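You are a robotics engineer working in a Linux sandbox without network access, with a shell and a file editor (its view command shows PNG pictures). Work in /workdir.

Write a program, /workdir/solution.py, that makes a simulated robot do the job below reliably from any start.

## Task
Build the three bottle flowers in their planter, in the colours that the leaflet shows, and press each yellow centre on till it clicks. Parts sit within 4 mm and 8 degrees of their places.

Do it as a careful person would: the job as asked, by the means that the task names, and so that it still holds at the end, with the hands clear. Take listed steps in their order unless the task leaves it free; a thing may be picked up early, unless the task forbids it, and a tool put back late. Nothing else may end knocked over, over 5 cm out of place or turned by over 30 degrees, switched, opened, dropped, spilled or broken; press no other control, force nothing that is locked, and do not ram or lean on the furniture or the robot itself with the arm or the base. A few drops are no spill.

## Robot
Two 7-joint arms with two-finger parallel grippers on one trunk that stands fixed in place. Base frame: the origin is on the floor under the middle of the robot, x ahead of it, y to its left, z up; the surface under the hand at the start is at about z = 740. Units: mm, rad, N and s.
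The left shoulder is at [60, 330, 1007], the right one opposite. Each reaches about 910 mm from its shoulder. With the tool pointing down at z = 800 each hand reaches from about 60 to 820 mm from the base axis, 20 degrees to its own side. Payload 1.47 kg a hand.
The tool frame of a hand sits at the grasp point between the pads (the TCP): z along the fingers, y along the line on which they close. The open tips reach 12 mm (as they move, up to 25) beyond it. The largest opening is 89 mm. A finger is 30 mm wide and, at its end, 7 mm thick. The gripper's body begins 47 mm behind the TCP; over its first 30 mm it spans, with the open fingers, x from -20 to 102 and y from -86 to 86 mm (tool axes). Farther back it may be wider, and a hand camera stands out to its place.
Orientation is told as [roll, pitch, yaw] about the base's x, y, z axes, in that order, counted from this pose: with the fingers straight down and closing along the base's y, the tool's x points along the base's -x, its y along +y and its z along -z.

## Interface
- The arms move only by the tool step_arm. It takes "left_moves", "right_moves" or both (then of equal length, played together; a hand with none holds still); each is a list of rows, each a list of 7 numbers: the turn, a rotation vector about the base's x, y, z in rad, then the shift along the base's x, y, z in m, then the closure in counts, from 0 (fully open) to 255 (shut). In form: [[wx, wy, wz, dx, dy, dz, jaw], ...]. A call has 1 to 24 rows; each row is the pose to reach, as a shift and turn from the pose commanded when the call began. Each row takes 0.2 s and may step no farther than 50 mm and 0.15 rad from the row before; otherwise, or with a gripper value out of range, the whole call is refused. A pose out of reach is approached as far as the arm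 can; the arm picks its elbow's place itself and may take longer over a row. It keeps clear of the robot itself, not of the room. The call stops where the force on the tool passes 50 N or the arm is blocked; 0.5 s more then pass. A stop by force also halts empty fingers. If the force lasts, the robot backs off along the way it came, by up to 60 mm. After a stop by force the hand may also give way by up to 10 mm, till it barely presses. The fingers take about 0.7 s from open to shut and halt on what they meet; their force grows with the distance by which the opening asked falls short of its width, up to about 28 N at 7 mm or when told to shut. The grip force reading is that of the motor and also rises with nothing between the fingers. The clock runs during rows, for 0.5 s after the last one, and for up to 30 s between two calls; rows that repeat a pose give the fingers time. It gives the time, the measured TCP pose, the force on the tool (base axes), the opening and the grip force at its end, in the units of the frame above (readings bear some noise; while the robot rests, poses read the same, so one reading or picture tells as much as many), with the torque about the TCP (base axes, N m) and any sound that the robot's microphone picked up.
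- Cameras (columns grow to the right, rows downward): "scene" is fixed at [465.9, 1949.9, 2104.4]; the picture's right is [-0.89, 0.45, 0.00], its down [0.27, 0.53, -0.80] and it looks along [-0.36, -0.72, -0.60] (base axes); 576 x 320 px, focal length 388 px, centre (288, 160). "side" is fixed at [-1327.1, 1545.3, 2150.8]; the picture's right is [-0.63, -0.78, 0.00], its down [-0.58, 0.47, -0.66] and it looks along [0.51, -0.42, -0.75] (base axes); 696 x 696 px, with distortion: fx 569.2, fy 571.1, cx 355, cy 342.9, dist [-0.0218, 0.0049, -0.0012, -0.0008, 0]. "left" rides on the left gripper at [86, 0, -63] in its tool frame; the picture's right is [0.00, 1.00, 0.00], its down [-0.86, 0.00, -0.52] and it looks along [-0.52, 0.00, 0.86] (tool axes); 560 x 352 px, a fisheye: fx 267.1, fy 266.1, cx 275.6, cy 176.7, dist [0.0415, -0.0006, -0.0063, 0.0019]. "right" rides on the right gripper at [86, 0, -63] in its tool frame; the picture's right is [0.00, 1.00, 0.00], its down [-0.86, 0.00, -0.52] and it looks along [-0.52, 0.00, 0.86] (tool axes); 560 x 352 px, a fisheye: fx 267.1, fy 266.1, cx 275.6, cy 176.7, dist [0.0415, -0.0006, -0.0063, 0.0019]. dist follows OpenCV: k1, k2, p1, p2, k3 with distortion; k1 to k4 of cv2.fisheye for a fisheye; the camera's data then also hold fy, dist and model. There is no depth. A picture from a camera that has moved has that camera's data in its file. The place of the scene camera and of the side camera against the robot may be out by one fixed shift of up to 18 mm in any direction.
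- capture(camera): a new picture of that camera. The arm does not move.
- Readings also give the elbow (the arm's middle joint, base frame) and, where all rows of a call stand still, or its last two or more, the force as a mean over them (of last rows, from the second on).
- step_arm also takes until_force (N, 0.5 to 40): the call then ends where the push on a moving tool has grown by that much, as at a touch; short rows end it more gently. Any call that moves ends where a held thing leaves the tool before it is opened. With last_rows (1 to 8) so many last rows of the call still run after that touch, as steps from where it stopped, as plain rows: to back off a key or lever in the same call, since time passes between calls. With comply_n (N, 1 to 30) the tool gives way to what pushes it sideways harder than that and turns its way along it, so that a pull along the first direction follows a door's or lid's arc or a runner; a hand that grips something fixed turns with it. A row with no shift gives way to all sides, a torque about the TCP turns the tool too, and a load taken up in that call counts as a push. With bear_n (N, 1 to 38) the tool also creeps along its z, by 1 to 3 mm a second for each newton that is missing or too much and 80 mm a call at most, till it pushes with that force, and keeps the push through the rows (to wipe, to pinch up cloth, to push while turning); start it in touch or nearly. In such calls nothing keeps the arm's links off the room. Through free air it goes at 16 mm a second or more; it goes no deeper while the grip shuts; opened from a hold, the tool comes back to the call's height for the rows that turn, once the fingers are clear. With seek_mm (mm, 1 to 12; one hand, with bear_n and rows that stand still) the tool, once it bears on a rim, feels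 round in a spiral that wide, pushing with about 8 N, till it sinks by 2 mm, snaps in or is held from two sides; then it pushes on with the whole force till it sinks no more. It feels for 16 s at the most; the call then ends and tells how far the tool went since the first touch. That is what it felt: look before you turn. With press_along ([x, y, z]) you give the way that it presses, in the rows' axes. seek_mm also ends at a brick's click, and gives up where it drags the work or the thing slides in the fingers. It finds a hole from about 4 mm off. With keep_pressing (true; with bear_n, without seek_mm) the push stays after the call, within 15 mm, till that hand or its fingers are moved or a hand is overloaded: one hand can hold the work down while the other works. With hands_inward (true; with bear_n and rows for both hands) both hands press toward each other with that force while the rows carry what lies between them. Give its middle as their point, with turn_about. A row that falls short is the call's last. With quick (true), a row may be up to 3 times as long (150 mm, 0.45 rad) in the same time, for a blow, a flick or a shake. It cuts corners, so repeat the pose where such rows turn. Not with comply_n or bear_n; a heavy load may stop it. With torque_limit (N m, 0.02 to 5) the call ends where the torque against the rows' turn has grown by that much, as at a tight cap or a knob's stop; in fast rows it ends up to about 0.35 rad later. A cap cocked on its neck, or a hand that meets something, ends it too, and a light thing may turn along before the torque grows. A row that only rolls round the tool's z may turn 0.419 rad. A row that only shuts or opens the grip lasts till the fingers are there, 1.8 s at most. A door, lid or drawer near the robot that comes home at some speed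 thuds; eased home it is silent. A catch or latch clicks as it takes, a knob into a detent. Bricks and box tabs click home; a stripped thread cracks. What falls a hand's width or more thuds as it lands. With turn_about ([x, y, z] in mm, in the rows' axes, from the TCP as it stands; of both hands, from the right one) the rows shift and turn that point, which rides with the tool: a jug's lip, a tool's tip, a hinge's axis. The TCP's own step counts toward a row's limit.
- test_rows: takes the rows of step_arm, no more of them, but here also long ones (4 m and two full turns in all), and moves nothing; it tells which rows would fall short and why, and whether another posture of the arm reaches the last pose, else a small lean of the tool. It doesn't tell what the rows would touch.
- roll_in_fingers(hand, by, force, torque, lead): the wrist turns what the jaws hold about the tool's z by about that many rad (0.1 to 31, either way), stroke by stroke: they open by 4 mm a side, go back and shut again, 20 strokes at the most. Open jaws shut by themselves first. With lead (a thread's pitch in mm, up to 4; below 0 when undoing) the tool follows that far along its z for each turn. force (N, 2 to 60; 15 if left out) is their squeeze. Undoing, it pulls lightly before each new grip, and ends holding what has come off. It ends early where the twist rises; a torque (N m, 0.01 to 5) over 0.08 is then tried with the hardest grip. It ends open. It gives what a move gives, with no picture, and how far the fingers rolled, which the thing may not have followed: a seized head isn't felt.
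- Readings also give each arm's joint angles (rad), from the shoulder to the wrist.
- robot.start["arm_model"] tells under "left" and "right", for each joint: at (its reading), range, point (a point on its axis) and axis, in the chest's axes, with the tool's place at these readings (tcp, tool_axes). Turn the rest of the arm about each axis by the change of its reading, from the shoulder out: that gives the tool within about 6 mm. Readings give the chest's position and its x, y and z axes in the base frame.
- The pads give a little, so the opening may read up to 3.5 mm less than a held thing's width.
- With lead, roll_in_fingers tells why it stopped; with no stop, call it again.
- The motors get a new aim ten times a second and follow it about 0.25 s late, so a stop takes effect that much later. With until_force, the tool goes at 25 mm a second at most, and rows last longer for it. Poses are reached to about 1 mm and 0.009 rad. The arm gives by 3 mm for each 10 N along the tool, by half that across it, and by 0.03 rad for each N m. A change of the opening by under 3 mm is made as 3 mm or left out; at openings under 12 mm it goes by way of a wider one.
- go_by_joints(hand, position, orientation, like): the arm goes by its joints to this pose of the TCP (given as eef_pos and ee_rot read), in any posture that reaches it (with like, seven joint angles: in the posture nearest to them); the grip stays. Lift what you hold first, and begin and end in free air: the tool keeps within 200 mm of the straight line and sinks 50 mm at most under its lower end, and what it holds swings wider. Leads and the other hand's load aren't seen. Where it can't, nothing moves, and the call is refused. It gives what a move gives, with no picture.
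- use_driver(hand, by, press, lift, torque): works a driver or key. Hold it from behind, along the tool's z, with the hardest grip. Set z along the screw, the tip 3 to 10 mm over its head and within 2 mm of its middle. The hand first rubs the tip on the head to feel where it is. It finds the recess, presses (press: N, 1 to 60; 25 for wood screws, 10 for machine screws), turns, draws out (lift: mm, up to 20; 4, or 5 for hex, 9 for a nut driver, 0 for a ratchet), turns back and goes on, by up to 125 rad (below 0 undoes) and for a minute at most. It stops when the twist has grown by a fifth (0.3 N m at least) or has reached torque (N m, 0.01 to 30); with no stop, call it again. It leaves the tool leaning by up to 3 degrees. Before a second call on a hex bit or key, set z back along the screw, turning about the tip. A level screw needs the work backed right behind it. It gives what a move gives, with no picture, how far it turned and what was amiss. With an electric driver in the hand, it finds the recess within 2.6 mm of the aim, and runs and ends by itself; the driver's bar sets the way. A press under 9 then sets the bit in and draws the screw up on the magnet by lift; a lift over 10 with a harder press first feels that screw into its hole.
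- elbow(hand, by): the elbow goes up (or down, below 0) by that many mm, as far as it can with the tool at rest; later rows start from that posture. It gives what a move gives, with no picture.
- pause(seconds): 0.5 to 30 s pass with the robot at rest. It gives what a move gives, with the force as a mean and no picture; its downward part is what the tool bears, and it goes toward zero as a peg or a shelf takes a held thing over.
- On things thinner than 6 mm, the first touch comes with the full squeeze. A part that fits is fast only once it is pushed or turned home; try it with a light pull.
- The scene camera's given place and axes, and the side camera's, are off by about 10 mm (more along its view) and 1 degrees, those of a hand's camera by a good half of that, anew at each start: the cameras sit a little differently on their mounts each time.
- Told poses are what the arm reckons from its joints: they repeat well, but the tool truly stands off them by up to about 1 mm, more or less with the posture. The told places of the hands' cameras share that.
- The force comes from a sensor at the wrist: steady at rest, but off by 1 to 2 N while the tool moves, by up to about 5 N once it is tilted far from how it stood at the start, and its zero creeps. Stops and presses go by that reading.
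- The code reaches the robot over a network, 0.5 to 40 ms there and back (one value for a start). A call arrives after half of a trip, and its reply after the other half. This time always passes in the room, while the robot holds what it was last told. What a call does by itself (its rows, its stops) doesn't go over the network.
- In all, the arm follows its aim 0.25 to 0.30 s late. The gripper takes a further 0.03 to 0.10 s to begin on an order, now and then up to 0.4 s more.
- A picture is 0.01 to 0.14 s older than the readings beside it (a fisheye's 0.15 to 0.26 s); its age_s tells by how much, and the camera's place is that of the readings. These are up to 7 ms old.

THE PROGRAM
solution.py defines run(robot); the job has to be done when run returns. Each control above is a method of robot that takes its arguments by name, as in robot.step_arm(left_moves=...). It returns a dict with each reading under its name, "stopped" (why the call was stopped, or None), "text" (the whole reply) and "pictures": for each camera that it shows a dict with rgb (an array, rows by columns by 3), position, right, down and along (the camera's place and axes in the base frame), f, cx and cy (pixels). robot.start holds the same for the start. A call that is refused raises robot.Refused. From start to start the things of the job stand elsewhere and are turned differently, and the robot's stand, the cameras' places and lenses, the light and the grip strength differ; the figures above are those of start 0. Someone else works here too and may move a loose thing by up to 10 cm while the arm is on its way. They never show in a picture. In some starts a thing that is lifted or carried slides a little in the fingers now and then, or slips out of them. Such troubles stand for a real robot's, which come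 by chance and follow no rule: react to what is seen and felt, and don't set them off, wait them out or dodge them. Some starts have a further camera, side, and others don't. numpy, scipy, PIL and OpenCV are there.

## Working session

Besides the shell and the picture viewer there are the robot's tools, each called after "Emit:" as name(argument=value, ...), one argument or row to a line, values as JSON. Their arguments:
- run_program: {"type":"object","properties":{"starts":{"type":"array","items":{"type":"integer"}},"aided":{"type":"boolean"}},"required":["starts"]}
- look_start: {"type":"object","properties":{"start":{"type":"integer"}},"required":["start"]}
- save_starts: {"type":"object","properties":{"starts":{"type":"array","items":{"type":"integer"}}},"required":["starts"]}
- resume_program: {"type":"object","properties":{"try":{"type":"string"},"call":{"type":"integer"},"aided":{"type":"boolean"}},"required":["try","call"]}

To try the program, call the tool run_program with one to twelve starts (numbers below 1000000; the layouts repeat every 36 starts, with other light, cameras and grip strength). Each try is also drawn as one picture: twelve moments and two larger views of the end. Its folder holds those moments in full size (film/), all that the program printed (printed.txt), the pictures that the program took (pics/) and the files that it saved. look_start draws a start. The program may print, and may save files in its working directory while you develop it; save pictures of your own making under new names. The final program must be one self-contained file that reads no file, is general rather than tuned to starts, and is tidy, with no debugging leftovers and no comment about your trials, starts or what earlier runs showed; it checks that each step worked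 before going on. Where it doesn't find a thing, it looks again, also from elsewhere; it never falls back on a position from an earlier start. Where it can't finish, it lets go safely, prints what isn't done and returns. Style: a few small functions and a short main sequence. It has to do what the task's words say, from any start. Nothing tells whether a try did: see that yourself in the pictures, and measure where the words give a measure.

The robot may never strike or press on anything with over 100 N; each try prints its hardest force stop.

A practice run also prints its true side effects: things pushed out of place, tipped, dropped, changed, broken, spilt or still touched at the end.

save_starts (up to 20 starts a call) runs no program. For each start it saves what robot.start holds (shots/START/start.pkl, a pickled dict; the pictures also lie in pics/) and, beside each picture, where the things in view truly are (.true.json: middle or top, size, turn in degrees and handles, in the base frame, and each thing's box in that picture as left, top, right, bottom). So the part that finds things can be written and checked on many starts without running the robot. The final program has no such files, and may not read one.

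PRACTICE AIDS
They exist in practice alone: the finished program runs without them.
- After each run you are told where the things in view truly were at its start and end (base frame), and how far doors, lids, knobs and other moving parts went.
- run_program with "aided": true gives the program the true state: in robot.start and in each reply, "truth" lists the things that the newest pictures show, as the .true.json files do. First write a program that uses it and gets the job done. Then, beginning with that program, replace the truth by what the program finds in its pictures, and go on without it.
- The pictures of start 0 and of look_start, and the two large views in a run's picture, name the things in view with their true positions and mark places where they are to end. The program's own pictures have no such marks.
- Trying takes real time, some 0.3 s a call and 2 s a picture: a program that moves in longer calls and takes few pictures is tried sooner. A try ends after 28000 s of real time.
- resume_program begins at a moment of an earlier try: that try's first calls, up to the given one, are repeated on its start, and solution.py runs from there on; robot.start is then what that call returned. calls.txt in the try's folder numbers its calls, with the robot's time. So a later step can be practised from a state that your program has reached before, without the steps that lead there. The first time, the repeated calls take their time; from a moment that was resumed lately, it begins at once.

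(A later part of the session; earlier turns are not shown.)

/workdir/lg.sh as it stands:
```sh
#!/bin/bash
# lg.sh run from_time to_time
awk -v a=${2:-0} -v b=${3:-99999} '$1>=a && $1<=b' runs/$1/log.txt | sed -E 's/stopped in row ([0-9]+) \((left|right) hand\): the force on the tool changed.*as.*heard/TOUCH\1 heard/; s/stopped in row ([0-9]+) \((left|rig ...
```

Emit:
run_program(
  starts=[40,42,45,47,48,49,50,51,52,53,54,55],
)

```text
start 40: the program ran to its end; ended at 779 s after 376 calls; force stops 0; side effects: none; picture: runs/014_start40/film.png
truly, at the start (base frame, mm): plaster planter middle [669.0, -24.0, 780.0], turned -82.0 degrees; flower stem middle [528.0, -411.0, 826.0], turned -93.0 degrees; leaf sleeve middle [525.0, -329.0, 787.0], turned -93.0 degrees; large petal ring middle [843.0, 294.0, 749.0], turned -29.0 degrees; small petal ring middle [690.0, 234.0, 758.0], turned -66.0 degrees; flower stem middle [613.0, -415.0, 826.0], turned -93.0 degrees; leaf sleeve middle [617.0, -333.0, 787.0], turned -93.0 degrees; large petal ring middle [482.0, 349.0, 751.0], turned -39.0 degrees; small petal ring middle [676.0, 472.0, 749.0], turned 162.0 degrees; flower stem middle [698.0, -419.0, 826.0], turned -93.0 degrees; leaf sleeve middle [709.0, -337.0, 787.0], turned -93.0 degrees; large petal ring middle [587.0, 234.0, 759.0], turned -10.0 degrees; small petal ring middle [534.0, 73.0, 749.0], turned 125.0 degrees; flower centre middle [680.0, -493.0, 747.0], turned 57.0 degrees; flower centre middle [657.0, -336.0, 756.0], turned -62.0 degrees; flower centre middle [570.0, -551.0, 747.0], turned 11.0 degrees
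truly, at the end (base frame, mm): plaster planter middle [669.0, -24.0, 780.0], turned -82.0 degrees; flower stem middle [669.0, -25.0, 867.0], turned -91.0 degrees; leaf sleeve middle [682.0, -119.0, 824.0], turned -58.0 degrees; large petal ring middle [657.0, 68.0, 885.0], turned -23.0 degrees; small petal ring middle [614.0, 193.0, 758.0], turned -5.0 degrees; flower stem middle [682.0, -118.0, 833.0], turned -91.0 degrees; leaf sleeve middle [670.0, -25.0, 858.0], turned -57.0 degrees; large petal ring middle [669.0, -25.0, 905.0], turned 158.0 degrees; small petal ring middle [669.0, -24.0, 924.0], turned 92.0 degrees; flower stem middle [656.0, 68.0, 847.0], turned -36.0 degrees; leaf sleeve middle [657.0, 68.0, 838.0], turned -57.0 degrees; large petal ring middle [682.0, -118.0, 871.0], turned -23.0 degrees; small petal ring middle [682.0, -116.0, 890.0], turned 91.0 degrees; flower centre middle [680.0, -493.0, 747.0], turned 57.0 degrees; flower centre middle [657.0, -336.0, 756.0], turned -62.0 degrees; flower centre middle [570.0, -551.0, 747.0], turned 11.0 degrees
Trying again: the orange small ring is not in the fingers
Trying again: the fingers missed the orange small ring
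Trying again: the fingers missed the orange small ring
Trying again: the fingers missed the orange small ring
Trying again: the fingers missed the orange small ring
Trying again: the fingers missed the orange small ring
Stopped: too many setbacks
real 1605 cpu 86 pics 114

start 42: the program crashed; ended at 224 s after 113 calls; force stops 0; side effects: bloom stem1 is still touched; picture: runs/014_start42/film.png
truly, at the start (base frame, mm): plaster planter middle [616.0, -4.0, 780.0], turned -80.0 degrees; flower stem middle [534.0, -400.0, 826.0], turned -92.0 degrees; leaf sleeve middle [529.0, -318.0, 787.0], turned -92.0 degrees; large petal ring middle [813.0, 372.0, 749.0], turned -174.0 degrees; small petal ring middle [557.0, 352.0, 758.0], turned 12.0 degrees; flower stem middle [619.0, -403.0, 826.0], turned -92.0 degrees; leaf sleeve middle [621.0, -321.0, 787.0], turned -92.0 degrees; large petal ring middle [481.0, 530.0, 749.0], turned -94.0 degrees; small petal ring middle [559.0, 256.0, 758.0], turned -28.0 degrees; flower stem middle [704.0, -405.0, 826.0], turned -92.0 degrees; leaf sleeve middle [713.0, -323.0, 787.0], turned -92.0 degrees; large petal ring middle [476.0, 103.0, 749.0], turned 66.0 degrees; small petal ring middle [729.0, 130.0, 749.0], turned -165.0 degrees; flower centre middle [637.0, -185.0, 756.0], turned 144.0 degrees; flower centre middle [747.0, -64.0, 747.0], turned -80.0 degrees; flower centre middle [683.0, -235.0, 756.0], turned -114.0 degrees
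truly, at the end (base frame, mm): plaster planter middle [616.0, -4.0, 780.0], turned -80.0 degrees; flower stem middle [634.0, -97.0, 833.0], turned -73.0 degrees; leaf sleeve middle [529.0, -318.0, 787.0], turned -92.0 degrees; large petal ring middle [813.0, 372.0, 749.0], turned -174.0 degrees; small petal ring middle [557.0, 352.0, 758.0], turned 12.0 degrees; flower stem middle [563.0, 85.0, 938.0], turned -50.0 degrees; leaf sleeve middle [621.0, -321.0, 787.0], turned -92.0 degrees; large petal ring middle [481.0, 530.0, 749.0], turned -94.0 degrees; small petal ring middle [559.0, 256.0, 758.0], turned -28.0 degrees; flower stem middle [616.0, -4.0, 867.0], turned -87.0 degrees; leaf sleeve middle [713.0, -323.0, 787.0], turned -92.0 degrees; large petal ring middle [476.0, 103.0, 749.0], turned 66.0 degrees; small petal ring middle [729.0, 130.0, 749.0], turned -165.0 degrees; flower centre middle [637.0, -185.0, 756.0], turned 144.0 degrees; flower centre middle [489.0, -37.0, 747.0], turned -152.0 degrees; flower centre middle [683.0, -235.0, 756.0], turned -114.0 degrees
.py", line 53, in _answer
Refused: it found no way there; nothing moved
real 606 cpu 48 pics 34
Traceback (most recent call last):
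  File "solution.py", line 1358, in run
    try: _run(robot)
         ~~~~^^^^^^^
  File "solution.py", line 1314, in run
    builder.persist(builder.add, kind)
    ~~~~~~~~~~~~~~~^^^^^^^^^^^^^^^^^^^
  File "solution.py", line 1297, in persist
    return step(subject)
  File "solution.py", line 1348, in g
    try: return f(*a, **k)
                ~^^^^^^^^^
  File "solution.py", line 1288, in add
    self.put_on(pot)
    ~~~~~~~~~~~^^^^^
  File "solution.py", line 1348, in g
    try: return f(*a, **k)
                ~^^^^^^^^^
  File "solution.py", line 1221, in put_on
    yaw, mouth, end = self.bring(pot)
                      ~~~~~~~~~~^^^^^
  File "solution.py", line 1348, in g
    try: return f(*a, **k)
                ~^^^^^^^^^
  File "solution.py", line 1143, in bring
    view = self.look_beside(pose, lift)
  File "solution.py", line 1011, in look_beside
    self.travel(self.easiest([moved(pose, ahead @ (x, y, lift + z)) for z in (0, 40, 90)
    ~~~~~~~~~~~^^^^^^^^^^^^^^^^^^^^^^^^^^^^^^^^^^^^^^^^^^^^^^^^^^^^^^^^^^^^^^^^^^^^^^^^^
  File "solution.py", line 1000, in travel
    hand.swing(high[1])
    ~~~~~~~~~~^^^^^^^^^
  File "solution.py", line 462, in swing
    self.read(self.robot.go_by_joints(
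              ~~~~~~~~~~~~~~~~~~~~~~~^
Refused: it found no way there; nothing moved

start 45: the program ran to its end; ended at 286 s after 144 calls; force stops 0; side effects: none; picture: runs/014_start45/film.png
truly, at the start (base frame, mm): plaster planter middle [535.0, -3.0, 780.0], turned -83.0 degrees; flower stem middle [427.0, -423.0, 826.0], turned -88.0 degrees; leaf sleeve middle [417.0, -341.0, 787.0], turned -88.0 degrees; large petal ring middle [847.0, 285.0, 749.0], turned -20.0 degrees; small petal ring middle [411.0, 232.0, 758.0], turned -23.0 degrees; flower stem middle [512.0, -420.0, 826.0], turned -88.0 degrees; leaf sleeve middle [509.0, -338.0, 787.0], turned -88.0 degrees; large petal ring middle [414.0, 439.0, 758.0], turned 34.0 degrees; small petal ring middle [545.0, 195.0, 758.0], turned -58.0 degrees; flower stem middle [597.0, -416.0, 826.0], turned -88.0 degrees; leaf sleeve middle [600.0, -334.0, 787.0], turned -88.0 degrees; large petal ring middle [529.0, 385.0, 758.0], turned -91.0 degrees; small petal ring middle [431.0, 119.0, 749.0], turned -101.0 degrees; flower centre middle [717.0, -146.0, 747.0], turned -176.0 degrees; flower centre middle [642.0, -19.0, 747.0], turned 96.0 degrees; flower centre middle [775.0, -318.0, 747.0], turned -29.0 degrees
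truly, at the end (base frame, mm): plaster planter middle [535.0, -3.0, 780.0], turned -83.0 degrees; flower stem middle [546.0, -97.0, 833.0], turned -71.0 degrees; leaf sleeve middle [416.0, -341.0, 787.0], turned -88.0 degrees; large petal ring middle [847.0, 285.0, 749.0], turned -20.0 degrees; small petal ring middle [411.0, 232.0, 758.0], turned -23.0 degrees; flower stem middle [535.0, -3.0, 867.0], turned -56.0 degrees; leaf sleeve middle [508.0, -338.0, 787.0], turned -88.0 degrees; large petal ring middle [414.0, 439.0, 758.0], turned 34.0 degrees; small petal ring middle [545.0, 195.0, 758.0], turned -58.0 degrees; flower stem middle [451.0, 130.0, 778.0], turned -155.0 degrees; leaf sleeve middle [600.0, -334.0, 787.0], turned -88.0 degrees; large petal ring middle [529.0, 385.0, 758.0], turned -91.0 degrees; small petal ring middle [431.0, 117.0, 749.0], turned -101.0 degrees; flower centre middle [717.0, -146.0, 747.0], turned -176.0 degrees; flower centre middle [642.0, -19.0, 747.0], turned 96.0 degrees; flower centre middle [775.0, -318.0, 747.0], turned -29.0 degrees
Trying again: the green stem is not on its flower
Trying again: no room to grip the green stem
Trying again: no room to grip the green stem
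Trying again: no room to grip the green stem
Trying again: no room to grip the green stem
Trying again: no room to grip the green stem
Stopped: too many setbacks
real 745 cpu 52 pics 42

start 47: the program did not end by itself; ended at 53 s after 36 calls; force stops 0; side effects: none; picture: runs/014_start47/film.png
truly, at the start (base frame, mm): plaster planter middle [504.0, -78.0, 780.0], turned -89.0 degrees; flower stem middle [400.0, -499.0, 826.0], turned -89.0 degrees; leaf sleeve middle [391.0, -417.0, 787.0], turned -89.0 degrees; large petal ring middle [376.0, -29.0, 749.0], turned 24.0 degrees; small petal ring middle [621.0, 52.0, 749.0], turned 105.0 degrees; flower stem middle [485.0, -497.0, 826.0], turned -89.0 degrees; leaf sleeve middle [483.0, -415.0, 787.0], turned -89.0 degrees; large petal ring middle [385.0, 332.0, 758.0], turned 108.0 degrees; small petal ring middle [638.0, 353.0, 750.0], turned -171.0 degrees; flower stem middle [570.0, -495.0, 826.0], turned -89.0 degrees; leaf sleeve middle [575.0, -413.0, 787.0], turned -89.0 degrees; large petal ring middle [363.0, 143.0, 758.0], turned -133.0 degrees; small petal ring middle [537.0, 372.0, 749.0], turned 140.0 degrees; flower centre middle [739.0, -407.0, 747.0], turned -174.0 degrees; flower centre middle [401.0, -190.0, 747.0], turned 52.0 degrees; flower centre middle [626.0, -153.0, 747.0], turned -29.0 degrees
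truly, at the end (base frame, mm): plaster planter middle [504.0, -78.0, 780.0], turned -89.0 degrees; flower stem middle [400.0, -499.0, 826.0], turned -89.0 degrees; leaf sleeve middle [391.0, -417.0, 787.0], turned -89.0 degrees; large petal ring middle [376.0, -29.0, 749.0], turned 24.0 degrees; small petal ring middle [621.0, 52.0, 749.0], turned 105.0 degrees; flower stem middle [485.0, -497.0, 826.0], turned -89.0 degrees; leaf sleeve middle [483.0, -415.0, 787.0], turned -89.0 degrees; large petal ring middle [385.0, 332.0, 758.0], turned 108.0 degrees; small petal ring middle [638.0, 353.0, 750.0], turned -171.0 degrees; flower stem middle [570.0, -495.0, 826.0], turned -89.0 degrees; leaf sleeve middle [575.0, -413.0, 787.0], turned -89.0 degrees; large petal ring middle [363.0, 143.0, 758.0], turned -133.0 degrees; small petal ring middle [537.0, 372.0, 749.0], turned 140.0 degrees; flower centre middle [739.0, -407.0, 747.0], turned -174.0 degrees; flower centre middle [401.0, -190.0, 747.0], turned 52.0 degrees; flower centre middle [626.0, -153.0, 747.0], turned -29.0 degrees
solution.py:1333: RuntimeWarning: invalid value encountered in arccos
  log(h.side[0], h.pose[:3, 3], 'h%.0f l%.0f' % (np.degrees(heading_of(h.pose)), np.degrees(np.arccos(-h.pose[2, 2]))), 'F', h.force, 'w', h.opening, 'elb%.0f j6 %.1f' % (np.linalg.norm(r[h.side + '_elbow'] - m[2]), j[5]), 'TOUCH' if 'changed by as much as was asked' in (r['stopped'] or '') else (r['stopped'] or '')[:150], *heard)

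start 48: the program ran to its end; ended at 97 s after 42 calls; force stops 0; side effects: none; picture: runs/014_start48/film.png
truly, at the start (base frame, mm): plaster planter middle [525.0, -114.0, 780.0], turned -100.0 degrees; flower stem middle [411.0, -516.0, 826.0], turned -93.0 degrees; leaf sleeve middle [409.0, -433.0, 787.0], turned -93.0 degrees; large petal ring middle [768.0, 259.0, 749.0], turned 169.0 degrees; small petal ring middle [632.0, 161.0, 749.0], turned 97.0 degrees; flower stem middle [496.0, -520.0, 826.0], turned -93.0 degrees; leaf sleeve middle [500.0, -438.0, 787.0], turned -93.0 degrees; large petal ring middle [353.0, 193.0, 758.0], turned 105.0 degrees; small petal ring middle [563.0, 73.0, 758.0], turned 115.0 degrees; flower stem middle [581.0, -525.0, 826.0], turned -93.0 degrees; leaf sleeve middle [592.0, -444.0, 787.0], turned -93.0 degrees; large petal ring middle [560.0, 385.0, 749.0], turned 145.0 degrees; small petal ring middle [307.0, 91.0, 750.0], turned -124.0 degrees; flower centre middle [337.0, -485.0, 747.0], turned 116.0 degrees; flower centre middle [357.0, -374.0, 753.0], turned -91.0 degrees; flower centre middle [666.0, -18.0, 747.0], turned -14.0 degrees
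truly, at the end (base frame, mm): plaster planter middle [525.0, -114.0, 780.0], turned -100.0 degrees; flower stem middle [411.0, -516.0, 826.0], turned -93.0 degrees; leaf sleeve middle [409.0, -433.0, 787.0], turned -93.0 degrees; large petal ring middle [768.0, 259.0, 749.0], turned 169.0 degrees; small petal ring middle [632.0, 161.0, 749.0], turned 97.0 degrees; flower stem middle [496.0, -520.0, 826.0], turned -93.0 degrees; leaf sleeve middle [500.0, -438.0, 787.0], turned -93.0 degrees; large petal ring middle [353.0, 193.0, 758.0], turned 105.0 degrees; small petal ring middle [563.0, 73.0, 758.0], turned 115.0 degrees; flower stem middle [581.0, -525.0, 826.0], turned -93.0 degrees; leaf sleeve middle [592.0, -444.0, 787.0], turned -93.0 degrees; large petal ring middle [560.0, 385.0, 749.0], turned 145.0 degrees; small petal ring middle [307.0, 91.0, 750.0], turned -124.0 degrees; flower centre middle [337.0, -485.0, 747.0], turned 116.0 degrees; flower centre middle [357.0, -374.0, 753.0], turned -91.0 degrees; flower centre middle [666.0, -18.0, 747.0], turned -14.0 degrees
Trying again: no room to grip the yellow centre
Trying again: no room to grip the yellow centre
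Trying again: no room to grip the yellow centre
Trying again: no room to grip the yellow centre
Trying again: no room to grip the yellow centre
Trying again: no room to grip the yellow centre
Stopped: too many setbacks
real 340 cpu 40 pics 14

start 49: the program ran to its end; ended at 746 s after 397 calls; force stops 0; side effects: none; picture: runs/014_start49/film.png
truly, at the start (base frame, mm): plaster planter middle [496.0, 51.0, 780.0], turned -96.0 degrees; flower stem middle [405.0, -345.0, 826.0], turned -90.0 degrees; leaf sleeve middle [398.0, -263.0, 787.0], turned -90.0 degrees; large petal ring middle [616.0, 81.0, 749.0], turned -86.0 degrees; small petal ring middle [325.0, 144.0, 749.0], turned 104.0 degrees; flower stem middle [490.0, -345.0, 826.0], turned -90.0 degrees; leaf sleeve middle [490.0, -263.0, 787.0], turned -90.0 degrees; large petal ring middle [368.0, 498.0, 751.0], turned -8.0 degrees; small petal ring middle [412.0, 327.0, 758.0], turned -80.0 degrees; flower stem middle [575.0, -345.0, 826.0], turned -90.0 degrees; leaf sleeve middle [582.0, -263.0, 787.0], turned -90.0 degrees; large petal ring middle [549.0, 309.0, 758.0], turned -53.0 degrees; small petal ring middle [518.0, 514.0, 749.0], turned 93.0 degrees; flower centre middle [637.0, -142.0, 753.0], turned -37.0 degrees; flower centre middle [627.0, -73.0, 747.0], turned 121.0 degrees; flower centre middle [452.0, -435.0, 747.0], turned -134.0 degrees
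truly, at the end (base frame, mm): plaster planter middle [496.0, 51.0, 780.0], turned -96.0 degrees; leaf sleeve middle [496.0, 50.0, 858.0], turned -71.0 degrees; large petal ring middle [507.0, 145.0, 885.0], turned -36.0 degrees; small petal ring middle [505.0, 146.0, 904.0], turned 149.0 degrees; flower stem middle [506.0, 145.0, 847.0], turned -53.0 degrees; leaf sleeve middle [486.0, -43.0, 824.0], turned -70.0 degrees; large petal ring middle [496.0, 51.0, 905.0], turned -36.0 degrees; small petal ring middle [497.0, 50.0, 924.0], turned -67.0 degrees; flower stem middle [496.0, 51.0, 867.0], turned -60.0 degrees; leaf sleeve middle [506.0, 144.0, 838.0], turned -71.0 degrees; large petal ring middle [487.0, -42.0, 871.0], turned -95.0 degrees; small petal ring middle [487.0, -40.0, 890.0], turned 79.0 degrees; flower centre middle [496.0, 51.0, 941.0], turned -17.0 degrees; flower centre middle [486.0, -42.0, 907.0], turned 131.0 degrees; flower centre middle [506.0, 145.0, 921.0], turned -43.0 degrees; flower first parts board middle [490.0, 350.0, 750.0], turned -90.0 degrees
real 1565 cpu 81 pics 119

start 50: the program did not end by itself; ended at 55 s after 36 calls; force stops 0; side effects: none; picture: runs/014_start50/film.png
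truly, at the start (base frame, mm): plaster planter middle [486.0, 30.0, 780.0], turned -86.0 degrees; flower stem middle [423.0, -338.0, 826.0], turned -90.0 degrees; leaf sleeve middle [416.0, -256.0, 787.0], turned -90.0 degrees; large petal ring middle [690.0, 551.0, 749.0], turned 75.0 degrees; small petal ring middle [329.0, 170.0, 749.0], turned 84.0 degrees; flower stem middle [508.0, -338.0, 826.0], turned -90.0 degrees; leaf sleeve middle [508.0, -256.0, 787.0], turned -90.0 degrees; large petal ring middle [342.0, 328.0, 755.0], turned -64.0 degrees; small petal ring middle [443.0, 519.0, 749.0], turned -177.0 degrees; flower stem middle [593.0, -338.0, 826.0], turned -90.0 degrees; leaf sleeve middle [600.0, -256.0, 787.0], turned -90.0 degrees; large petal ring middle [490.0, 422.0, 758.0], turned -90.0 degrees; small petal ring middle [632.0, 113.0, 749.0], turned 63.0 degrees; flower centre middle [384.0, 62.0, 747.0], turned 11.0 degrees; flower centre middle [408.0, -68.0, 747.0], turned -65.0 degrees; flower centre middle [542.0, -425.0, 747.0], turned 13.0 degrees
truly, at the end (base frame, mm): plaster planter middle [486.0, 30.0, 780.0], turned -86.0 degrees; flower stem middle [423.0, -338.0, 826.0], turned -90.0 degrees; leaf sleeve middle [416.0, -256.0, 787.0], turned -90.0 degrees; large petal ring middle [690.0, 551.0, 749.0], turned 75.0 degrees; small petal ring middle [329.0, 170.0, 749.0], turned 84.0 degrees; flower stem middle [508.0, -338.0, 826.0], turned -90.0 degrees; leaf sleeve middle [508.0, -256.0, 787.0], turned -90.0 degrees; large petal ring middle [342.0, 328.0, 755.0], turned -64.0 degrees; small petal ring middle [443.0, 519.0, 749.0], turned -177.0 degrees; flower stem middle [593.0, -338.0, 826.0], turned -90.0 degrees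; leaf sleeve middle [600.0, -256.0, 787.0], turned -90.0 degrees; large petal ring middle [490.0, 422.0, 758.0], turned -90.0 degrees; small petal ring middle [632.0, 113.0, 749.0], turned 63.0 degrees; flower centre middle [384.0, 62.0, 747.0], turned 11.0 degrees; flower centre middle [408.0, -68.0, 747.0], turned -65.0 degrees; flower centre middle [542.0, -425.0, 747.0], turned 13.0 degrees

start 51: the program ran to its end; ended at 342 s after 176 calls; force stops 0; side effects: none; picture: runs/014_start51/film.png
truly, at the start (base frame, mm): plaster planter middle [390.0, -122.0, 780.0], turned -81.0 degrees; flower stem middle [305.0, -495.0, 826.0], turned -90.0 degrees; leaf sleeve middle [298.0, -413.0, 787.0], turned -90.0 degrees; large petal ring middle [683.0, 398.0, 749.0], turned -51.0 degrees; small petal ring middle [522.0, -22.0, 749.0], turned -92.0 degrees; flower stem middle [390.0, -495.0, 826.0], turned -90.0 degrees; leaf sleeve middle [390.0, -413.0, 787.0], turned -90.0 degrees; large petal ring middle [274.0, 350.0, 751.0], turned 125.0 degrees; small petal ring middle [294.0, 243.0, 758.0], turned 12.0 degrees; flower stem middle [475.0, -495.0, 826.0], turned -90.0 degrees; leaf sleeve middle [482.0, -413.0, 787.0], turned -90.0 degrees; large petal ring middle [389.0, 349.0, 751.0], turned -93.0 degrees; small petal ring middle [571.0, 229.0, 749.0], turned -11.0 degrees; flower centre middle [350.0, -426.0, 756.0], turned -16.0 degrees; flower centre middle [508.0, -114.0, 747.0], turned -71.0 degrees; flower centre middle [387.0, -552.0, 747.0], turned 100.0 degrees
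truly, at the end (base frame, mm): plaster planter middle [390.0, -122.0, 780.0], turned -81.0 degrees; flower stem middle [389.0, -123.0, 867.0], turned -89.0 degrees; leaf sleeve middle [389.0, -123.0, 858.0], turned -56.0 degrees; large petal ring middle [683.0, 398.0, 749.0], turned -51.0 degrees; small petal ring middle [522.0, -22.0, 749.0], turned -92.0 degrees; flower stem middle [375.0, -30.0, 847.0], turned -97.0 degrees; leaf sleeve middle [405.0, -216.0, 824.0], turned -55.0 degrees; large petal ring middle [274.0, 350.0, 751.0], turned 125.0 degrees; small petal ring middle [294.0, 243.0, 758.0], turned 12.0 degrees; flower stem middle [405.0, -215.0, 833.0], turned -44.0 degrees; leaf sleeve middle [515.0, -345.0, 757.0], turned -102.0 degrees; large petal ring middle [389.0, 349.0, 751.0], turned -93.0 degrees; small petal ring middle [571.0, 229.0, 749.0], turned -11.0 degrees; flower centre middle [350.0, -425.0, 756.0], turned -16.0 degrees; flower centre middle [508.0, -114.0, 747.0], turned -71.0 degrees; flower centre middle [387.0, -552.0, 747.0], turned 100.0 degrees
  321 . . . r [ 446.3 -281.3 1064.5] h-56 l19 F [-0.2 -0.3 -0.2] w 0.0 elb49 j6 1.2 stopped in row 11 (right hand): the held thing left the tool; the commanded pose is now the measured one heard: thud
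Trying again: the green sleeve is not in the fingers
Trying again: no room to grip the green sleeve
Trying again: no room to grip the green sleeve
Trying again: no room to grip the green sleeve
Trying again: no room to grip the green sleeve
Trying again: no room to grip the green sleeve
Stopped: too many setbacks
real 836 cpu 65 pics 54

start 52: the program ran to its end; ended at 818 s after 395 calls; force stops 0; side effects: none; picture: runs/014_start52/film.png
truly, at the start (base frame, mm): plaster planter middle [527.0, 31.0, 780.0], turned -110.0 degrees; flower stem middle [405.0, -345.0, 826.0], turned -90.0 degrees; leaf sleeve middle [398.0, -263.0, 787.0], turned -90.0 degrees; large petal ring middle [778.0, 508.0, 749.0], turned 109.0 degrees; small petal ring middle [352.0, 354.0, 758.0], turned 116.0 degrees; flower stem middle [490.0, -345.0, 826.0], turned -90.0 degrees; leaf sleeve middle [490.0, -263.0, 787.0], turned -90.0 degrees; large petal ring middle [388.0, 180.0, 749.0], turned -169.0 degrees; small petal ring middle [551.0, 475.0, 758.0], turned 14.0 degrees; flower stem middle [575.0, -345.0, 826.0], turned -90.0 degrees; leaf sleeve middle [582.0, -263.0, 787.0], turned -90.0 degrees; large petal ring middle [362.0, 537.0, 751.0], turned 115.0 degrees; small petal ring middle [463.0, 557.0, 749.0], turned 147.0 degrees; flower centre middle [324.0, -27.0, 747.0], turned -179.0 degrees; flower centre middle [551.0, -488.0, 747.0], turned 128.0 degrees; flower centre middle [360.0, 72.0, 747.0], turned -121.0 degrees
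truly, at the end (base frame, mm): plaster planter middle [527.0, 31.0, 780.0], turned -110.0 degrees; flower stem middle [494.0, -57.0, 833.0], turned -54.0 degrees; leaf sleeve middle [527.0, 30.0, 858.0], turned -86.0 degrees; large petal ring middle [561.0, 118.0, 885.0], turned 70.0 degrees; small petal ring middle [559.0, 120.0, 904.0], turned 136.0 degrees; flower stem middle [527.0, 31.0, 867.0], turned -60.0 degrees; leaf sleeve middle [494.0, -58.0, 824.0], turned -85.0 degrees; large petal ring middle [528.0, 31.0, 905.0], turned -170.0 degrees; small petal ring middle [529.0, 31.0, 924.0], turned -5.0 degrees; flower stem middle [560.0, 119.0, 847.0], turned -54.0 degrees; leaf sleeve middle [560.0, 118.0, 838.0], turned -85.0 degrees; large petal ring middle [495.0, -58.0, 871.0], turned 129.0 degrees; small petal ring middle [494.0, -56.0, 890.0], turned 134.0 degrees; flower centre middle [527.0, 31.0, 941.0], turned 144.0 degrees; flower centre middle [494.0, -57.0, 907.0], turned 128.0 degrees; flower centre middle [560.0, 119.0, 921.0], turned -165.0 degrees
real 1733 cpu 83 pics 119

start 53: the program ran to its end; ended at 814 s after 395 calls; force stops 0; side effects: none; picture: runs/014_start53/film.png
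truly, at the start (base frame, mm): plaster planter middle [568.0, -112.0, 780.0], turned -81.0 degrees; flower stem middle [420.0, -503.0, 826.0], turned -91.0 degrees; leaf sleeve middle [414.0, -421.0, 787.0], turned -91.0 degrees; large petal ring middle [769.0, 236.0, 749.0], turned -137.0 degrees; small petal ring middle [440.0, -128.0, 749.0], turned 48.0 degrees; flower stem middle [505.0, -504.0, 826.0], turned -91.0 degrees; leaf sleeve middle [506.0, -422.0, 787.0], turned -91.0 degrees; large petal ring middle [401.0, 303.0, 756.0], turned -53.0 degrees; small petal ring middle [587.0, 80.0, 758.0], turned -74.0 degrees; flower stem middle [590.0, -505.0, 826.0], turned -91.0 degrees; leaf sleeve middle [598.0, -423.0, 787.0], turned -91.0 degrees; large petal ring middle [599.0, 195.0, 758.0], turned 13.0 degrees; small petal ring middle [425.0, 74.0, 758.0], turned -98.0 degrees; flower centre middle [383.0, -349.0, 756.0], turned -162.0 degrees; flower centre middle [678.0, -260.0, 747.0], turned 171.0 degrees; flower centre middle [639.0, -463.0, 756.0], turned -114.0 degrees
truly, at the end (base frame, mm): plaster planter middle [568.0, -112.0, 780.0], turned -81.0 degrees; flower stem middle [584.0, -204.0, 833.0], turned -60.0 degrees; leaf sleeve middle [585.0, -205.0, 824.0], turned -55.0 degrees; large petal ring middle [554.0, -18.0, 885.0], turned -142.0 degrees; small petal ring middle [554.0, -17.0, 904.0], turned 92.0 degrees; flower stem middle [569.0, -112.0, 867.0], turned -89.0 degrees; leaf sleeve middle [569.0, -112.0, 858.0], turned -54.0 degrees; large petal ring middle [569.0, -111.0, 905.0], turned -141.0 degrees; small petal ring middle [570.0, -113.0, 924.0], turned -51.0 degrees; flower stem middle [553.0, -19.0, 847.0], turned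 -85.0 degrees; leaf sleeve middle [554.0, -20.0, 838.0], turned -55.0 degrees; large petal ring middle [585.0, -204.0, 871.0], turned 39.0 degrees; small petal ring middle [584.0, -205.0, 890.0], turned -123.0 degrees; flower centre middle [569.0, -112.0, 941.0], turned -170.0 degrees; flower centre middle [554.0, -19.0, 921.0], turned 163.0 degrees; flower centre middle [585.0, -204.0, 907.0], turned -106.0 degrees
solution.py:1333: RuntimeWarning: invalid value encountered in arccos
  log(h.side[0], h.pose[:3, 3], 'h%.0f l%.0f' % (np.degrees(heading_of(h.pose)), np.degrees(np.arccos(-h.pose[2, 2]))), 'F', h.force, 'w', h.opening, 'elb%.0f j6 %.1f' % (np.linalg.norm(r[h.side + '_elbow'] - m[2]), j[5]), 'TOUCH' if 'changed by as much as was asked' in (r['stopped'] or '') else (r['stopped'] or '')[:150], *heard)
real 1723 cpu 81 pics 119

start 54: the program did not end by itself; ended at 56 s after 36 calls; force stops 0; side effects: none; picture: runs/014_start54/film.png
truly, at the start (base frame, mm): plaster planter middle [673.0, -107.0, 780.0], turned -73.0 degrees; flower stem middle [555.0, -495.0, 826.0], turned -90.0 degrees; leaf sleeve middle [548.0, -413.0, 787.0], turned -90.0 degrees; large petal ring middle [724.0, 334.0, 758.0], turned -72.0 degrees; small petal ring middle [451.0, 217.0, 750.0], turned 33.0 degrees; flower stem middle [640.0, -495.0, 826.0], turned -90.0 degrees; leaf sleeve middle [640.0, -413.0, 787.0], turned -90.0 degrees; large petal ring middle [518.0, -67.0, 749.0], turned 63.0 degrees; small petal ring middle [741.0, 89.0, 758.0], turned -30.0 degrees; flower stem middle [725.0, -495.0, 826.0], turned -90.0 degrees; leaf sleeve middle [732.0, -413.0, 787.0], turned -90.0 degrees; large petal ring middle [607.0, 275.0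, 758.0], turned -88.0 degrees; small petal ring middle [492.0, 58.0, 752.0], turned -76.0 degrees; flower centre middle [846.0, -555.0, 747.0], turned 86.0 degrees; flower centre middle [793.0, -34.0, 747.0], turned 5.0 degrees; flower centre middle [607.0, -580.0, 747.0], turned 65.0 degrees
truly, at the end (base frame, mm): plaster planter middle [673.0, -107.0, 780.0], turned -73.0 degrees; flower stem middle [555.0, -495.0, 826.0], turned -90.0 degrees; leaf sleeve middle [548.0, -413.0, 787.0], turned -90.0 degrees; large petal ring middle [724.0, 334.0, 758.0], turned -72.0 degrees; small petal ring middle [451.0, 217.0, 750.0], turned 33.0 degrees; flower stem middle [640.0, -495.0, 826.0], turned -90.0 degrees; leaf sleeve middle [640.0, -413.0, 787.0], turned -90.0 degrees; large petal ring middle [518.0, -67.0, 749.0], turned 63.0 degrees; small petal ring middle [741.0, 89.0, 758.0], turned -30.0 degrees; flower stem middle [725.0, -495.0, 826.0], turned -90.0 degrees; leaf sleeve middle [732.0, -413.0, 787.0], turned -90.0 degrees; large petal ring middle [607.0, 275.0, 758.0], turned -88.0 degrees; small petal ring middle [492.0, 58.0, 752.0], turned -76.0 degrees; flower centre middle [846.0, -555.0, 747.0], turned 86.0 degrees; flower centre middle [793.0, -34.0, 747.0], turned 5.0 degrees; flower centre middle [607.0, -580.0, 747.0], turned 65.0 degrees

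start 55: the program ran to its end; ended at 736 s after 393 calls; force stops 0; side effects: none; picture: runs/014_start55/film.png
truly, at the start (base frame, mm): plaster planter middle [604.0, 24.0, 780.0], turned -89.0 degrees; flower stem middle [494.0, -350.0, 826.0], turned -95.0 degrees; leaf sleeve middle [494.0, -267.0, 787.0], turned -95.0 degrees; large petal ring middle [697.0, 379.0, 758.0], turned -55.0 degrees; small petal ring middle [690.0, 531.0, 749.0], turned 155.0 degrees; flower stem middle [578.0, -358.0, 826.0], turned -95.0 degrees; leaf sleeve middle [586.0, -276.0, 787.0], turned -95.0 degrees; large petal ring middle [463.0, 129.0, 749.0], turned 116.0 degrees; small petal ring middle [730.0, 116.0, 749.0], turned 9.0 degrees; flower stem middle [663.0, -366.0, 826.0], turned -95.0 degrees; leaf sleeve middle [678.0, -285.0, 787.0], turned -95.0 degrees; large petal ring middle [452.0, 301.0, 755.0], turned 100.0 degrees; small petal ring middle [602.0, 307.0, 758.0], turned -85.0 degrees; flower centre middle [682.0, -481.0, 747.0], turned 173.0 degrees; flower centre middle [491.0, 31.0, 747.0], turned 138.0 degrees; flower centre middle [498.0, -72.0, 747.0], turned -147.0 degrees
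truly, at the end (base frame, mm): plaster planter middle [604.0, 24.0, 780.0], turned -89.0 degrees; flower stem middle [605.0, 24.0, 867.0], turned -90.0 degrees; leaf sleeve middle [607.0, -71.0, 824.0], turned -63.0 degrees; large petal ring middle [602.0, 118.0, 885.0], turned -150.0 degrees; small petal ring middle [600.0, 119.0, 904.0], turned 156.0 degrees; flower stem middle [607.0, -70.0, 833.0], turned -93.0 degrees; leaf sleeve middle [605.0, 23.0, 858.0], turned -64.0 degrees; large petal ring middle [605.0, 23.0, 905.0], turned 151.0 degrees; small petal ring middle [606.0, 24.0, 924.0], turned 14.0 degrees; flower stem middle [602.0, 118.0, 847.0], turned -48.0 degrees; leaf sleeve middle [602.0, 117.0, 838.0], turned -64.0 degrees; large petal ring middle [607.0, -69.0, 871.0], turned 91.0 degrees; small petal ring middle [608.0, -71.0, 890.0], turned -59.0 degrees; flower centre middle [607.0, -70.0, 907.0], turned -152.0 degrees; flower centre middle [605.0, 24.0, 941.0], turned 121.0 degrees; flower centre middle [602.0, 118.0, 921.0], turned -73.0 degrees
real 1536 cpu 84 pics 119
```

```bash
cd /workdir && python3 sm.py 014_start40 014_start42 014_start45 014_start49 014_start5[1235] | cut -c1-700; ./lg.sh 014_start42 200 225 | tail -22;  grep stopped runs/014_start42/log.txt | tail -3
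```

```text
014_start40 57 grst2 r25; 111 grst0 r17; 161 grst1 r17; 210 grsl2 r26; 262 grsl0 r10; 313 grsl1 r16; 370 pila1 l15; 428 rela0 r22; 482 pula2 l26; 534 blsm0 r9; 586 whsm1 l26; 633 orsm2  @654stopped in row 5 (left hand): the held thing left the tool; the commanded pose is now the measured one SETBACK the orange small ring is not in the fingers; 656 S:orsm ; 662 orsm  s0.40 SETBACK the fingers missed the orange small ring; 680 S:orsm ; 688 orsm  s0.44 SETBACK the fingers missed the orange small ring; 706 S:orsm ; 714 orsm  s0.42 SETBACK the fingers missed the orange small ring; 731 S:orsm ; 738 orsm  s0.43 SETBACK the fingers missed the orange small ring; 755 S:orsm ; 762 orsm  s0.44 SETBACK t
014_start42 85 yece  ASIDE; 115 grst0 r17; 158 grst1 r17; 198 grst2 
014_start45 56 grst1 r16 x2; 124 grst0 r17; 175 grst2 r16 x5 s0.13 SETBACK the green stem is not on its flower; 269 S:grst  s0.00; 276 grst  SETBACK no room to grip the green stem; 278 grst  SETBACK no room to grip the green stem; 280 grst  SETBACK no room to grip the green stem; 282 grst  SETBACK no room to grip the green stem; 284 grst  SETBACK no room to grip the green stem
014_start49 86 grst0 r17; 127 grst1 r18; 169 grst2 r18; 213 grsl2 r9; 260 grsl1 r14; 306 grsl0 r18; 356 rela0 l17; 396 pila1 l17; 439 pula2 l17; 478 whsm1 l17; 522 orsm2 r17; 568 blsm0 l17; 616 yece2 r15 snap; 663 yece1 l54 snap; 702 yece0 l9 snap
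014_start51 86 grst1 r18; 128 grst0 r17; 169 grst2 r17; 211 grsl1 r18; 256 grsl0 r11; 303 grsl2  thud @321stopped in row 11 (right hand): the held thing left the tool; the commanded pose is now the measured one heard: thud SETBACK the green sleeve is not in the fingers; 322 S:grsl ; 328 grsl  SETBACK no room to grip the green sleeve; 336 grsl  SETBACK no room to grip the green sleeve; 338 grsl  SETBACK no room to grip the green sleeve; 339 grsl  SETBACK no room to grip the green sleeve; 341 grsl  SETBACK no room to grip the green sleeve
014_start52 58 grst0 r18; 111 grst1 r17; 164 grst2 r18; 216 grsl2 r17; 270 grsl1 r19; 323 grsl0 r17; 379 rela0 l12; 432 pila1 r18; 485 pula2 l26; 531 orsm2 l17; 576 blsm0 l17; 627 whsm1 l16; 683 yece0 r17 snap; 726 yece1 r14 snap; 769 yece2 r16 snap
014_start53 57 grst0 r17; 107 grst1 r18; 156 grst2 r17; 206 grsl0 r9; 259 grsl2 r21; 315 grsl1 r20; 366 pila1 r18; 418 rela0 r26; 471 pula2 l17; 517 whsm1 l17; 570 blsm0 r17; 624 orsm2 l17; 677 yece2 r31 snap; 724 yece1 r17 snap; 766 yece0 r8 snap
014_start55 87 grst2 r18; 129 grst1 r18; 171 grst0 r17; 214 grsl2 r26; 260 grsl1 r17; 305 grsl0 r17; 349 rela0 r20; 397 pula2 l15; 437 pila1 l18; 475 whsm1 l25; 514 orsm2 l18; 555 blsm0 l18; 602 yece2 r15 snap; 650 yece1 l27 snap; 694 yece0 r19 snap
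 200 r [615.8 -5.6 1001.5] h-26 l17 F [-0.3 0.2 -0.4] w 21.7 
 200 inspect green stem
 203 r [612.3 -348.5 1004.] h-40 l17 F [0. 0.1 -0.4] w 21.7 
 203 pic 31
 205 r [617. -404.4 964.5] h-40 l17 F [-0.6 -0.3 -0.3] w 21.7 
 205 pic 32
 205 settle ['green', 'yellow'] [617.8 -404. 747.5] ax[0. -0.1] yaw 13 d [1.3 0.3 -0.6] share 0.66
 205 fit ['green', 'yellow'] [617.8 -404. 747.5] ax[0. -0.1] yaw 13 d [0. 0. 0.] share 0.69
 205 grip green stem
 207 r [617.8 -403.8 943.5] h-41 l17 F [-0.2 -0.1 -0.2] w 21.7 
 212 r [618.6 -404.8 881.2] h-41 l17 F [0. -0.1 -0.3] w 21.7 
 214 r [618.7 -404.8 881.3] h-41 l17 F [-0.1 0. -0.2] w 8.0 
 216 r [618.4 -404.7 921.] h-41 l17 F [-0.2 0. -0.6] w 8.0 
 216 pic 33
 216 settle ['green', 'yellow'] [-40.5 -0.1 127.7] ax[0.3 0. -1.] yaw -126 d [0.3 -0.2 0.3] share 0.84
 216 fit ['green', 'yellow'] [-40.8 0.1 127.3] ax[0.3 -0. -0.9] yaw -126 d [0. 0. 0.] share 0.81
 216 put_on 2
 216 bring 2
 221 r [562.8 84.3 988.] h1 l17 F [0.2 -0.1 -0.1] w 8.0 
 222 r [562.9 84. 988.5] h1 l17 F [-0.1 -0.2 -0.5] w 8.0 
 222 r [563.7 82.8 993.2] h1 l17 F [-0.3 -0.1 -0.3] w 8.0 
 224 r [563.5 83.1 993.4] h1 l17 F [-0.2 0.1 -0.3] w 8.0 
```

```bash
cd /workdir && tail -5 runs/014_start42/log.txt | cut -c1-130; tail -6 runs/014_start42/calls.txt | cut -c1-400; ./lg.sh 014_start45 190 270 | grep -v pic | cut -c1-110
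```

```text
  216 . . bring 2
  221 . . . r [562.8  84.3 988. ] h1 l17 F [ 0.2 -0.1 -0.1] w 8.0 elb186 j6 1.6 
  222 . . . r [562.9  84.  988.5] h1 l17 F [-0.1 -0.2 -0.5] w 8.0 elb187 j6 1.6 
  222 . . . r [563.7  82.8 993.2] h1 l17 F [-0.3 -0.1 -0.3] w 8.0 elb179 j6 1.6 
  224 . . . r [563.5  83.1 993.4] h1 l17 F [-0.2  0.1 -0.3] w 8.0 elb179 j6 1.6 
107 216.3 s step_arm
108 216.3 s capture
109 220.8 s step_arm
110 221.8 s pause
111 222.5 s step_arm
112 223.5 s pause
 192 r [596.2 -414.3 882.5] h-46 l17 F [0.1 -0.1 0.4] w 21.6 
 193 r [596.2 -414.3 882.7] h-46 l17 F [0.2 -0.2 0.4] w 8.0 
 196 r [595.9 -414.5 922.3] h-46 l17 F [0.1 0.1 -0.2] w 8.0 
 196 settle ['green', 'yellow'] [-40.4 -0.1 131.2] ax[0.3 -0. -1.] yaw -133 d [-1.3 0. 3.4] share 0.79
 196 fit ['green', 'yellow'] [-39.1 -0.1 127.8] ax[0.3 -0. -1.] yaw -133 d [0. 0. 0.] share 0.73
 196 put_on 2
 196 bring 2
 202 r [496. 135. 1097.8] h-17 l16 F [-0.2 -0.3 0.4] w 8.0 
 204 r [500.6 140.6 966.3] h-17 l16 F [0.2 -0.3 0.3] w 8.0 
 204 settle ['green', 'yellow'] [-41.9 -0. 130.7] ax[0.3 -0. -1.] yaw -132 d [-1.5 0.1 -0.5] share 0.80
 204 fit ['green', 'yellow'] [-40.4 -0.1 131.2] ax[0.3 -0. -1.] yaw -133 d [0. 0. 0.] share 0.73
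 207 r [480.6 94.5 951.8] h-17 l16 F [-0.1 -0.1 0.2] w 8.0 
 207 settle ['green', 'yellow'] [-43.4 0. 133.6] ax[0.3 -0. -1.] yaw -133 d [-3. 0.1 2.4] share 0.84
 207 fit ['green', 'yellow'] [-40.4 -0.1 131.2] ax[0.3 -0. -1.] yaw -133 d [0. 0. 0.] share 0.73
 207 fit ['soil', 'clay'] [534.9 -1.8 740.3] ax[0. 0.] yaw -83 d [-0.6 -0.1 0.3] share 0.86
 207 fit ['soil', 'dark'] [524.1 91.5 800.4] ax[0. 0.] yaw -83 d [-0. -0.1 0.] share 0.97
 207 thread
 211 r [529.1 90.1 951.] h-17 l16 F [-0.1 -0.3 0.] w 8.0 
 211 settle ['green', 'yellow'] [-56.2 0.7 126.8] ax[0.4 -0. -0.9] yaw -133 d [-12.9 0.7 -6.8] share 0.69
 211 fit ['green', 'yellow'] [-43.4 0. 133.6] ax[0.3 -0. -1.] yaw -133 d [0. 0. 0.] share 0.60
 213 r [528.5 90.3 943.6] h-18 l22 F [0.3 -0.3 -0.1] w 8.0 
 217 r [528.9 88.9 933.1] h-18 l22 F [0.1 -0.5 0.8] w 8.0 TOUCH
 219 r [529. 89.4 933.] h-17 l22 F [-1.5 -0.9 5.] w 8.0 
 221 r [529.7 89.3 943.6] h-18 l22 F [-0.3 -0.3 0.7] w 8.0 
 221 settle ['green', 'yellow'] [-49.4 0.2 134.2] ax[0.3 -0. -1.] yaw -133 d [6.8 -0.5 7.4] share 0.74
 221 fit ['green', 'yellow'] [-56.2 0.7 126.8] ax[0.4 -0. -0.9] yaw -133 d [0. 0. 0.] share 0.71
 223 r [528.4 89.6 943.6] h-17 l22 F [-0.3 -0.1 0.5] w 8.0 
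 227 r [528.3 90.2 932.8] h-17 l22 F [-0.2 -0.1 0.8] w 8.0 TOUCH
 229 r [528.3 90.5 932.8] h-17 l22 F [-0.9 -0.9 4.7] w 8.0 
 231 r [528.4 90.4 944.5] h-17 l22 F [-0.1 -0.1 0.3] w 8.0 
 231 settle ['green', 'yellow'] [-54.8 0.4 127.7] ax[0.4 -0. -0.9] yaw -133 d [1.5 -0.4 0.9] share 0.74
 231 fit ['green', 'yellow'] [-56.2 0.7 126.8] ax[0.4 -0. -0.9] yaw -133 d [0. 0. 0.] share 0.72
 233 r [529.1 90.7 943.1] h-17 l22 F [-0.3 -0.4 0.3] w 8.0 
 238 r [529.5 91.4 933.1] h-17 l22 F [0.3 -0.2 1.1] w 8.0 TOUCH
 239 r [529.4 91.8 933.1] h-17 l22 F [-0.5 -0.8 5.] w 8.0 
 241 r [529. 91.4 943.5] h-17 l22 F [0.2 -0.1 0.5] w 8.0 
 241 settle ['green', 'yellow'] [-44.2 0. 134.] ax[0.3 -0. -1.] yaw -132 d [12. -0.7 7.2] share 0.77
 241 fit ['green', 'yellow'] [-56.2 0.7 126.8] ax[0.4 -0. -0.9] yaw -133 d [0. 0. 0.] share 0.72
 243 r [527.9 90. 942.4] h-17 l22 F [0. 0.1 0.5] w 8.0 
 248 r [527.6 90.5 933.2] h-17 l22 F [-0.5 -0.6 3.6] w 8.0 
 250 r [527.7 91.3 932.8] h-17 l22 F [-1.2 -1.5 7.2] w 8.0 
 252 r [526.7 90.6 942.1] h-17 l22 F [-0.2 0. 0.1] w 8.0 
 252 settle ['green', 'yellow'] [-43.8 -0. 134.1] ax[0.3 -0. -1.] yaw -132 d [12.4 -0.7 7.3] share 0.79
 252 fit ['green', 'yellow'] [-56.2 0.7 126.8] ax[0.4 -0. -0.9] yaw -133 d [0. 0. 0.] share 0.70
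 254 r [530.3 89. 945.2] h-17 l16 F [0.3 0.1 0.6] w 8.0 
 258 r [530. 87.5 933.3] h-17 l16 F [0.2 -0.3 2.5] w 8.0 
 258 lower
 260 r [529.8 87.4 933.3] h-17 l16 F [0. 0.4 1.4] w 8.0 TOUCH
 261 r [529.7 87.4 933.3] h-17 l16 F [-0.2 -0.2 0.8] w 8.0 TOUCH
 263 r [529.8 87.7 933.3] h-17 l16 F [0. -0.3 0.8] w 8.0 TOUCH
 265 r [530.5 88.2 933.5] h-17 l16 F [-0.1 -0.4 1.2] w 8.0 TOUCH
 265 let_go
 267 r [530. 87.1 932.9] h-17 l16 F [0. -0.1 0.5] w 21.6 
 269 r [529.8 86.9 1011.4] h-17 l16 F [-0.4 0.1 0.4] w 21.6 
 269 sits green stem
 269 settle ['green', 'yellow'] [524.2 92.1 770.4] ax[0. 0.1] yaw 31 d [0.1 0.6 0.] share 0.13
 269 SETBACK the green stem is not on its flower
 269 SETBACK the green stem is not on its flower
 269 SETBACK the green stem is not on its flower
 269 search green stem
```

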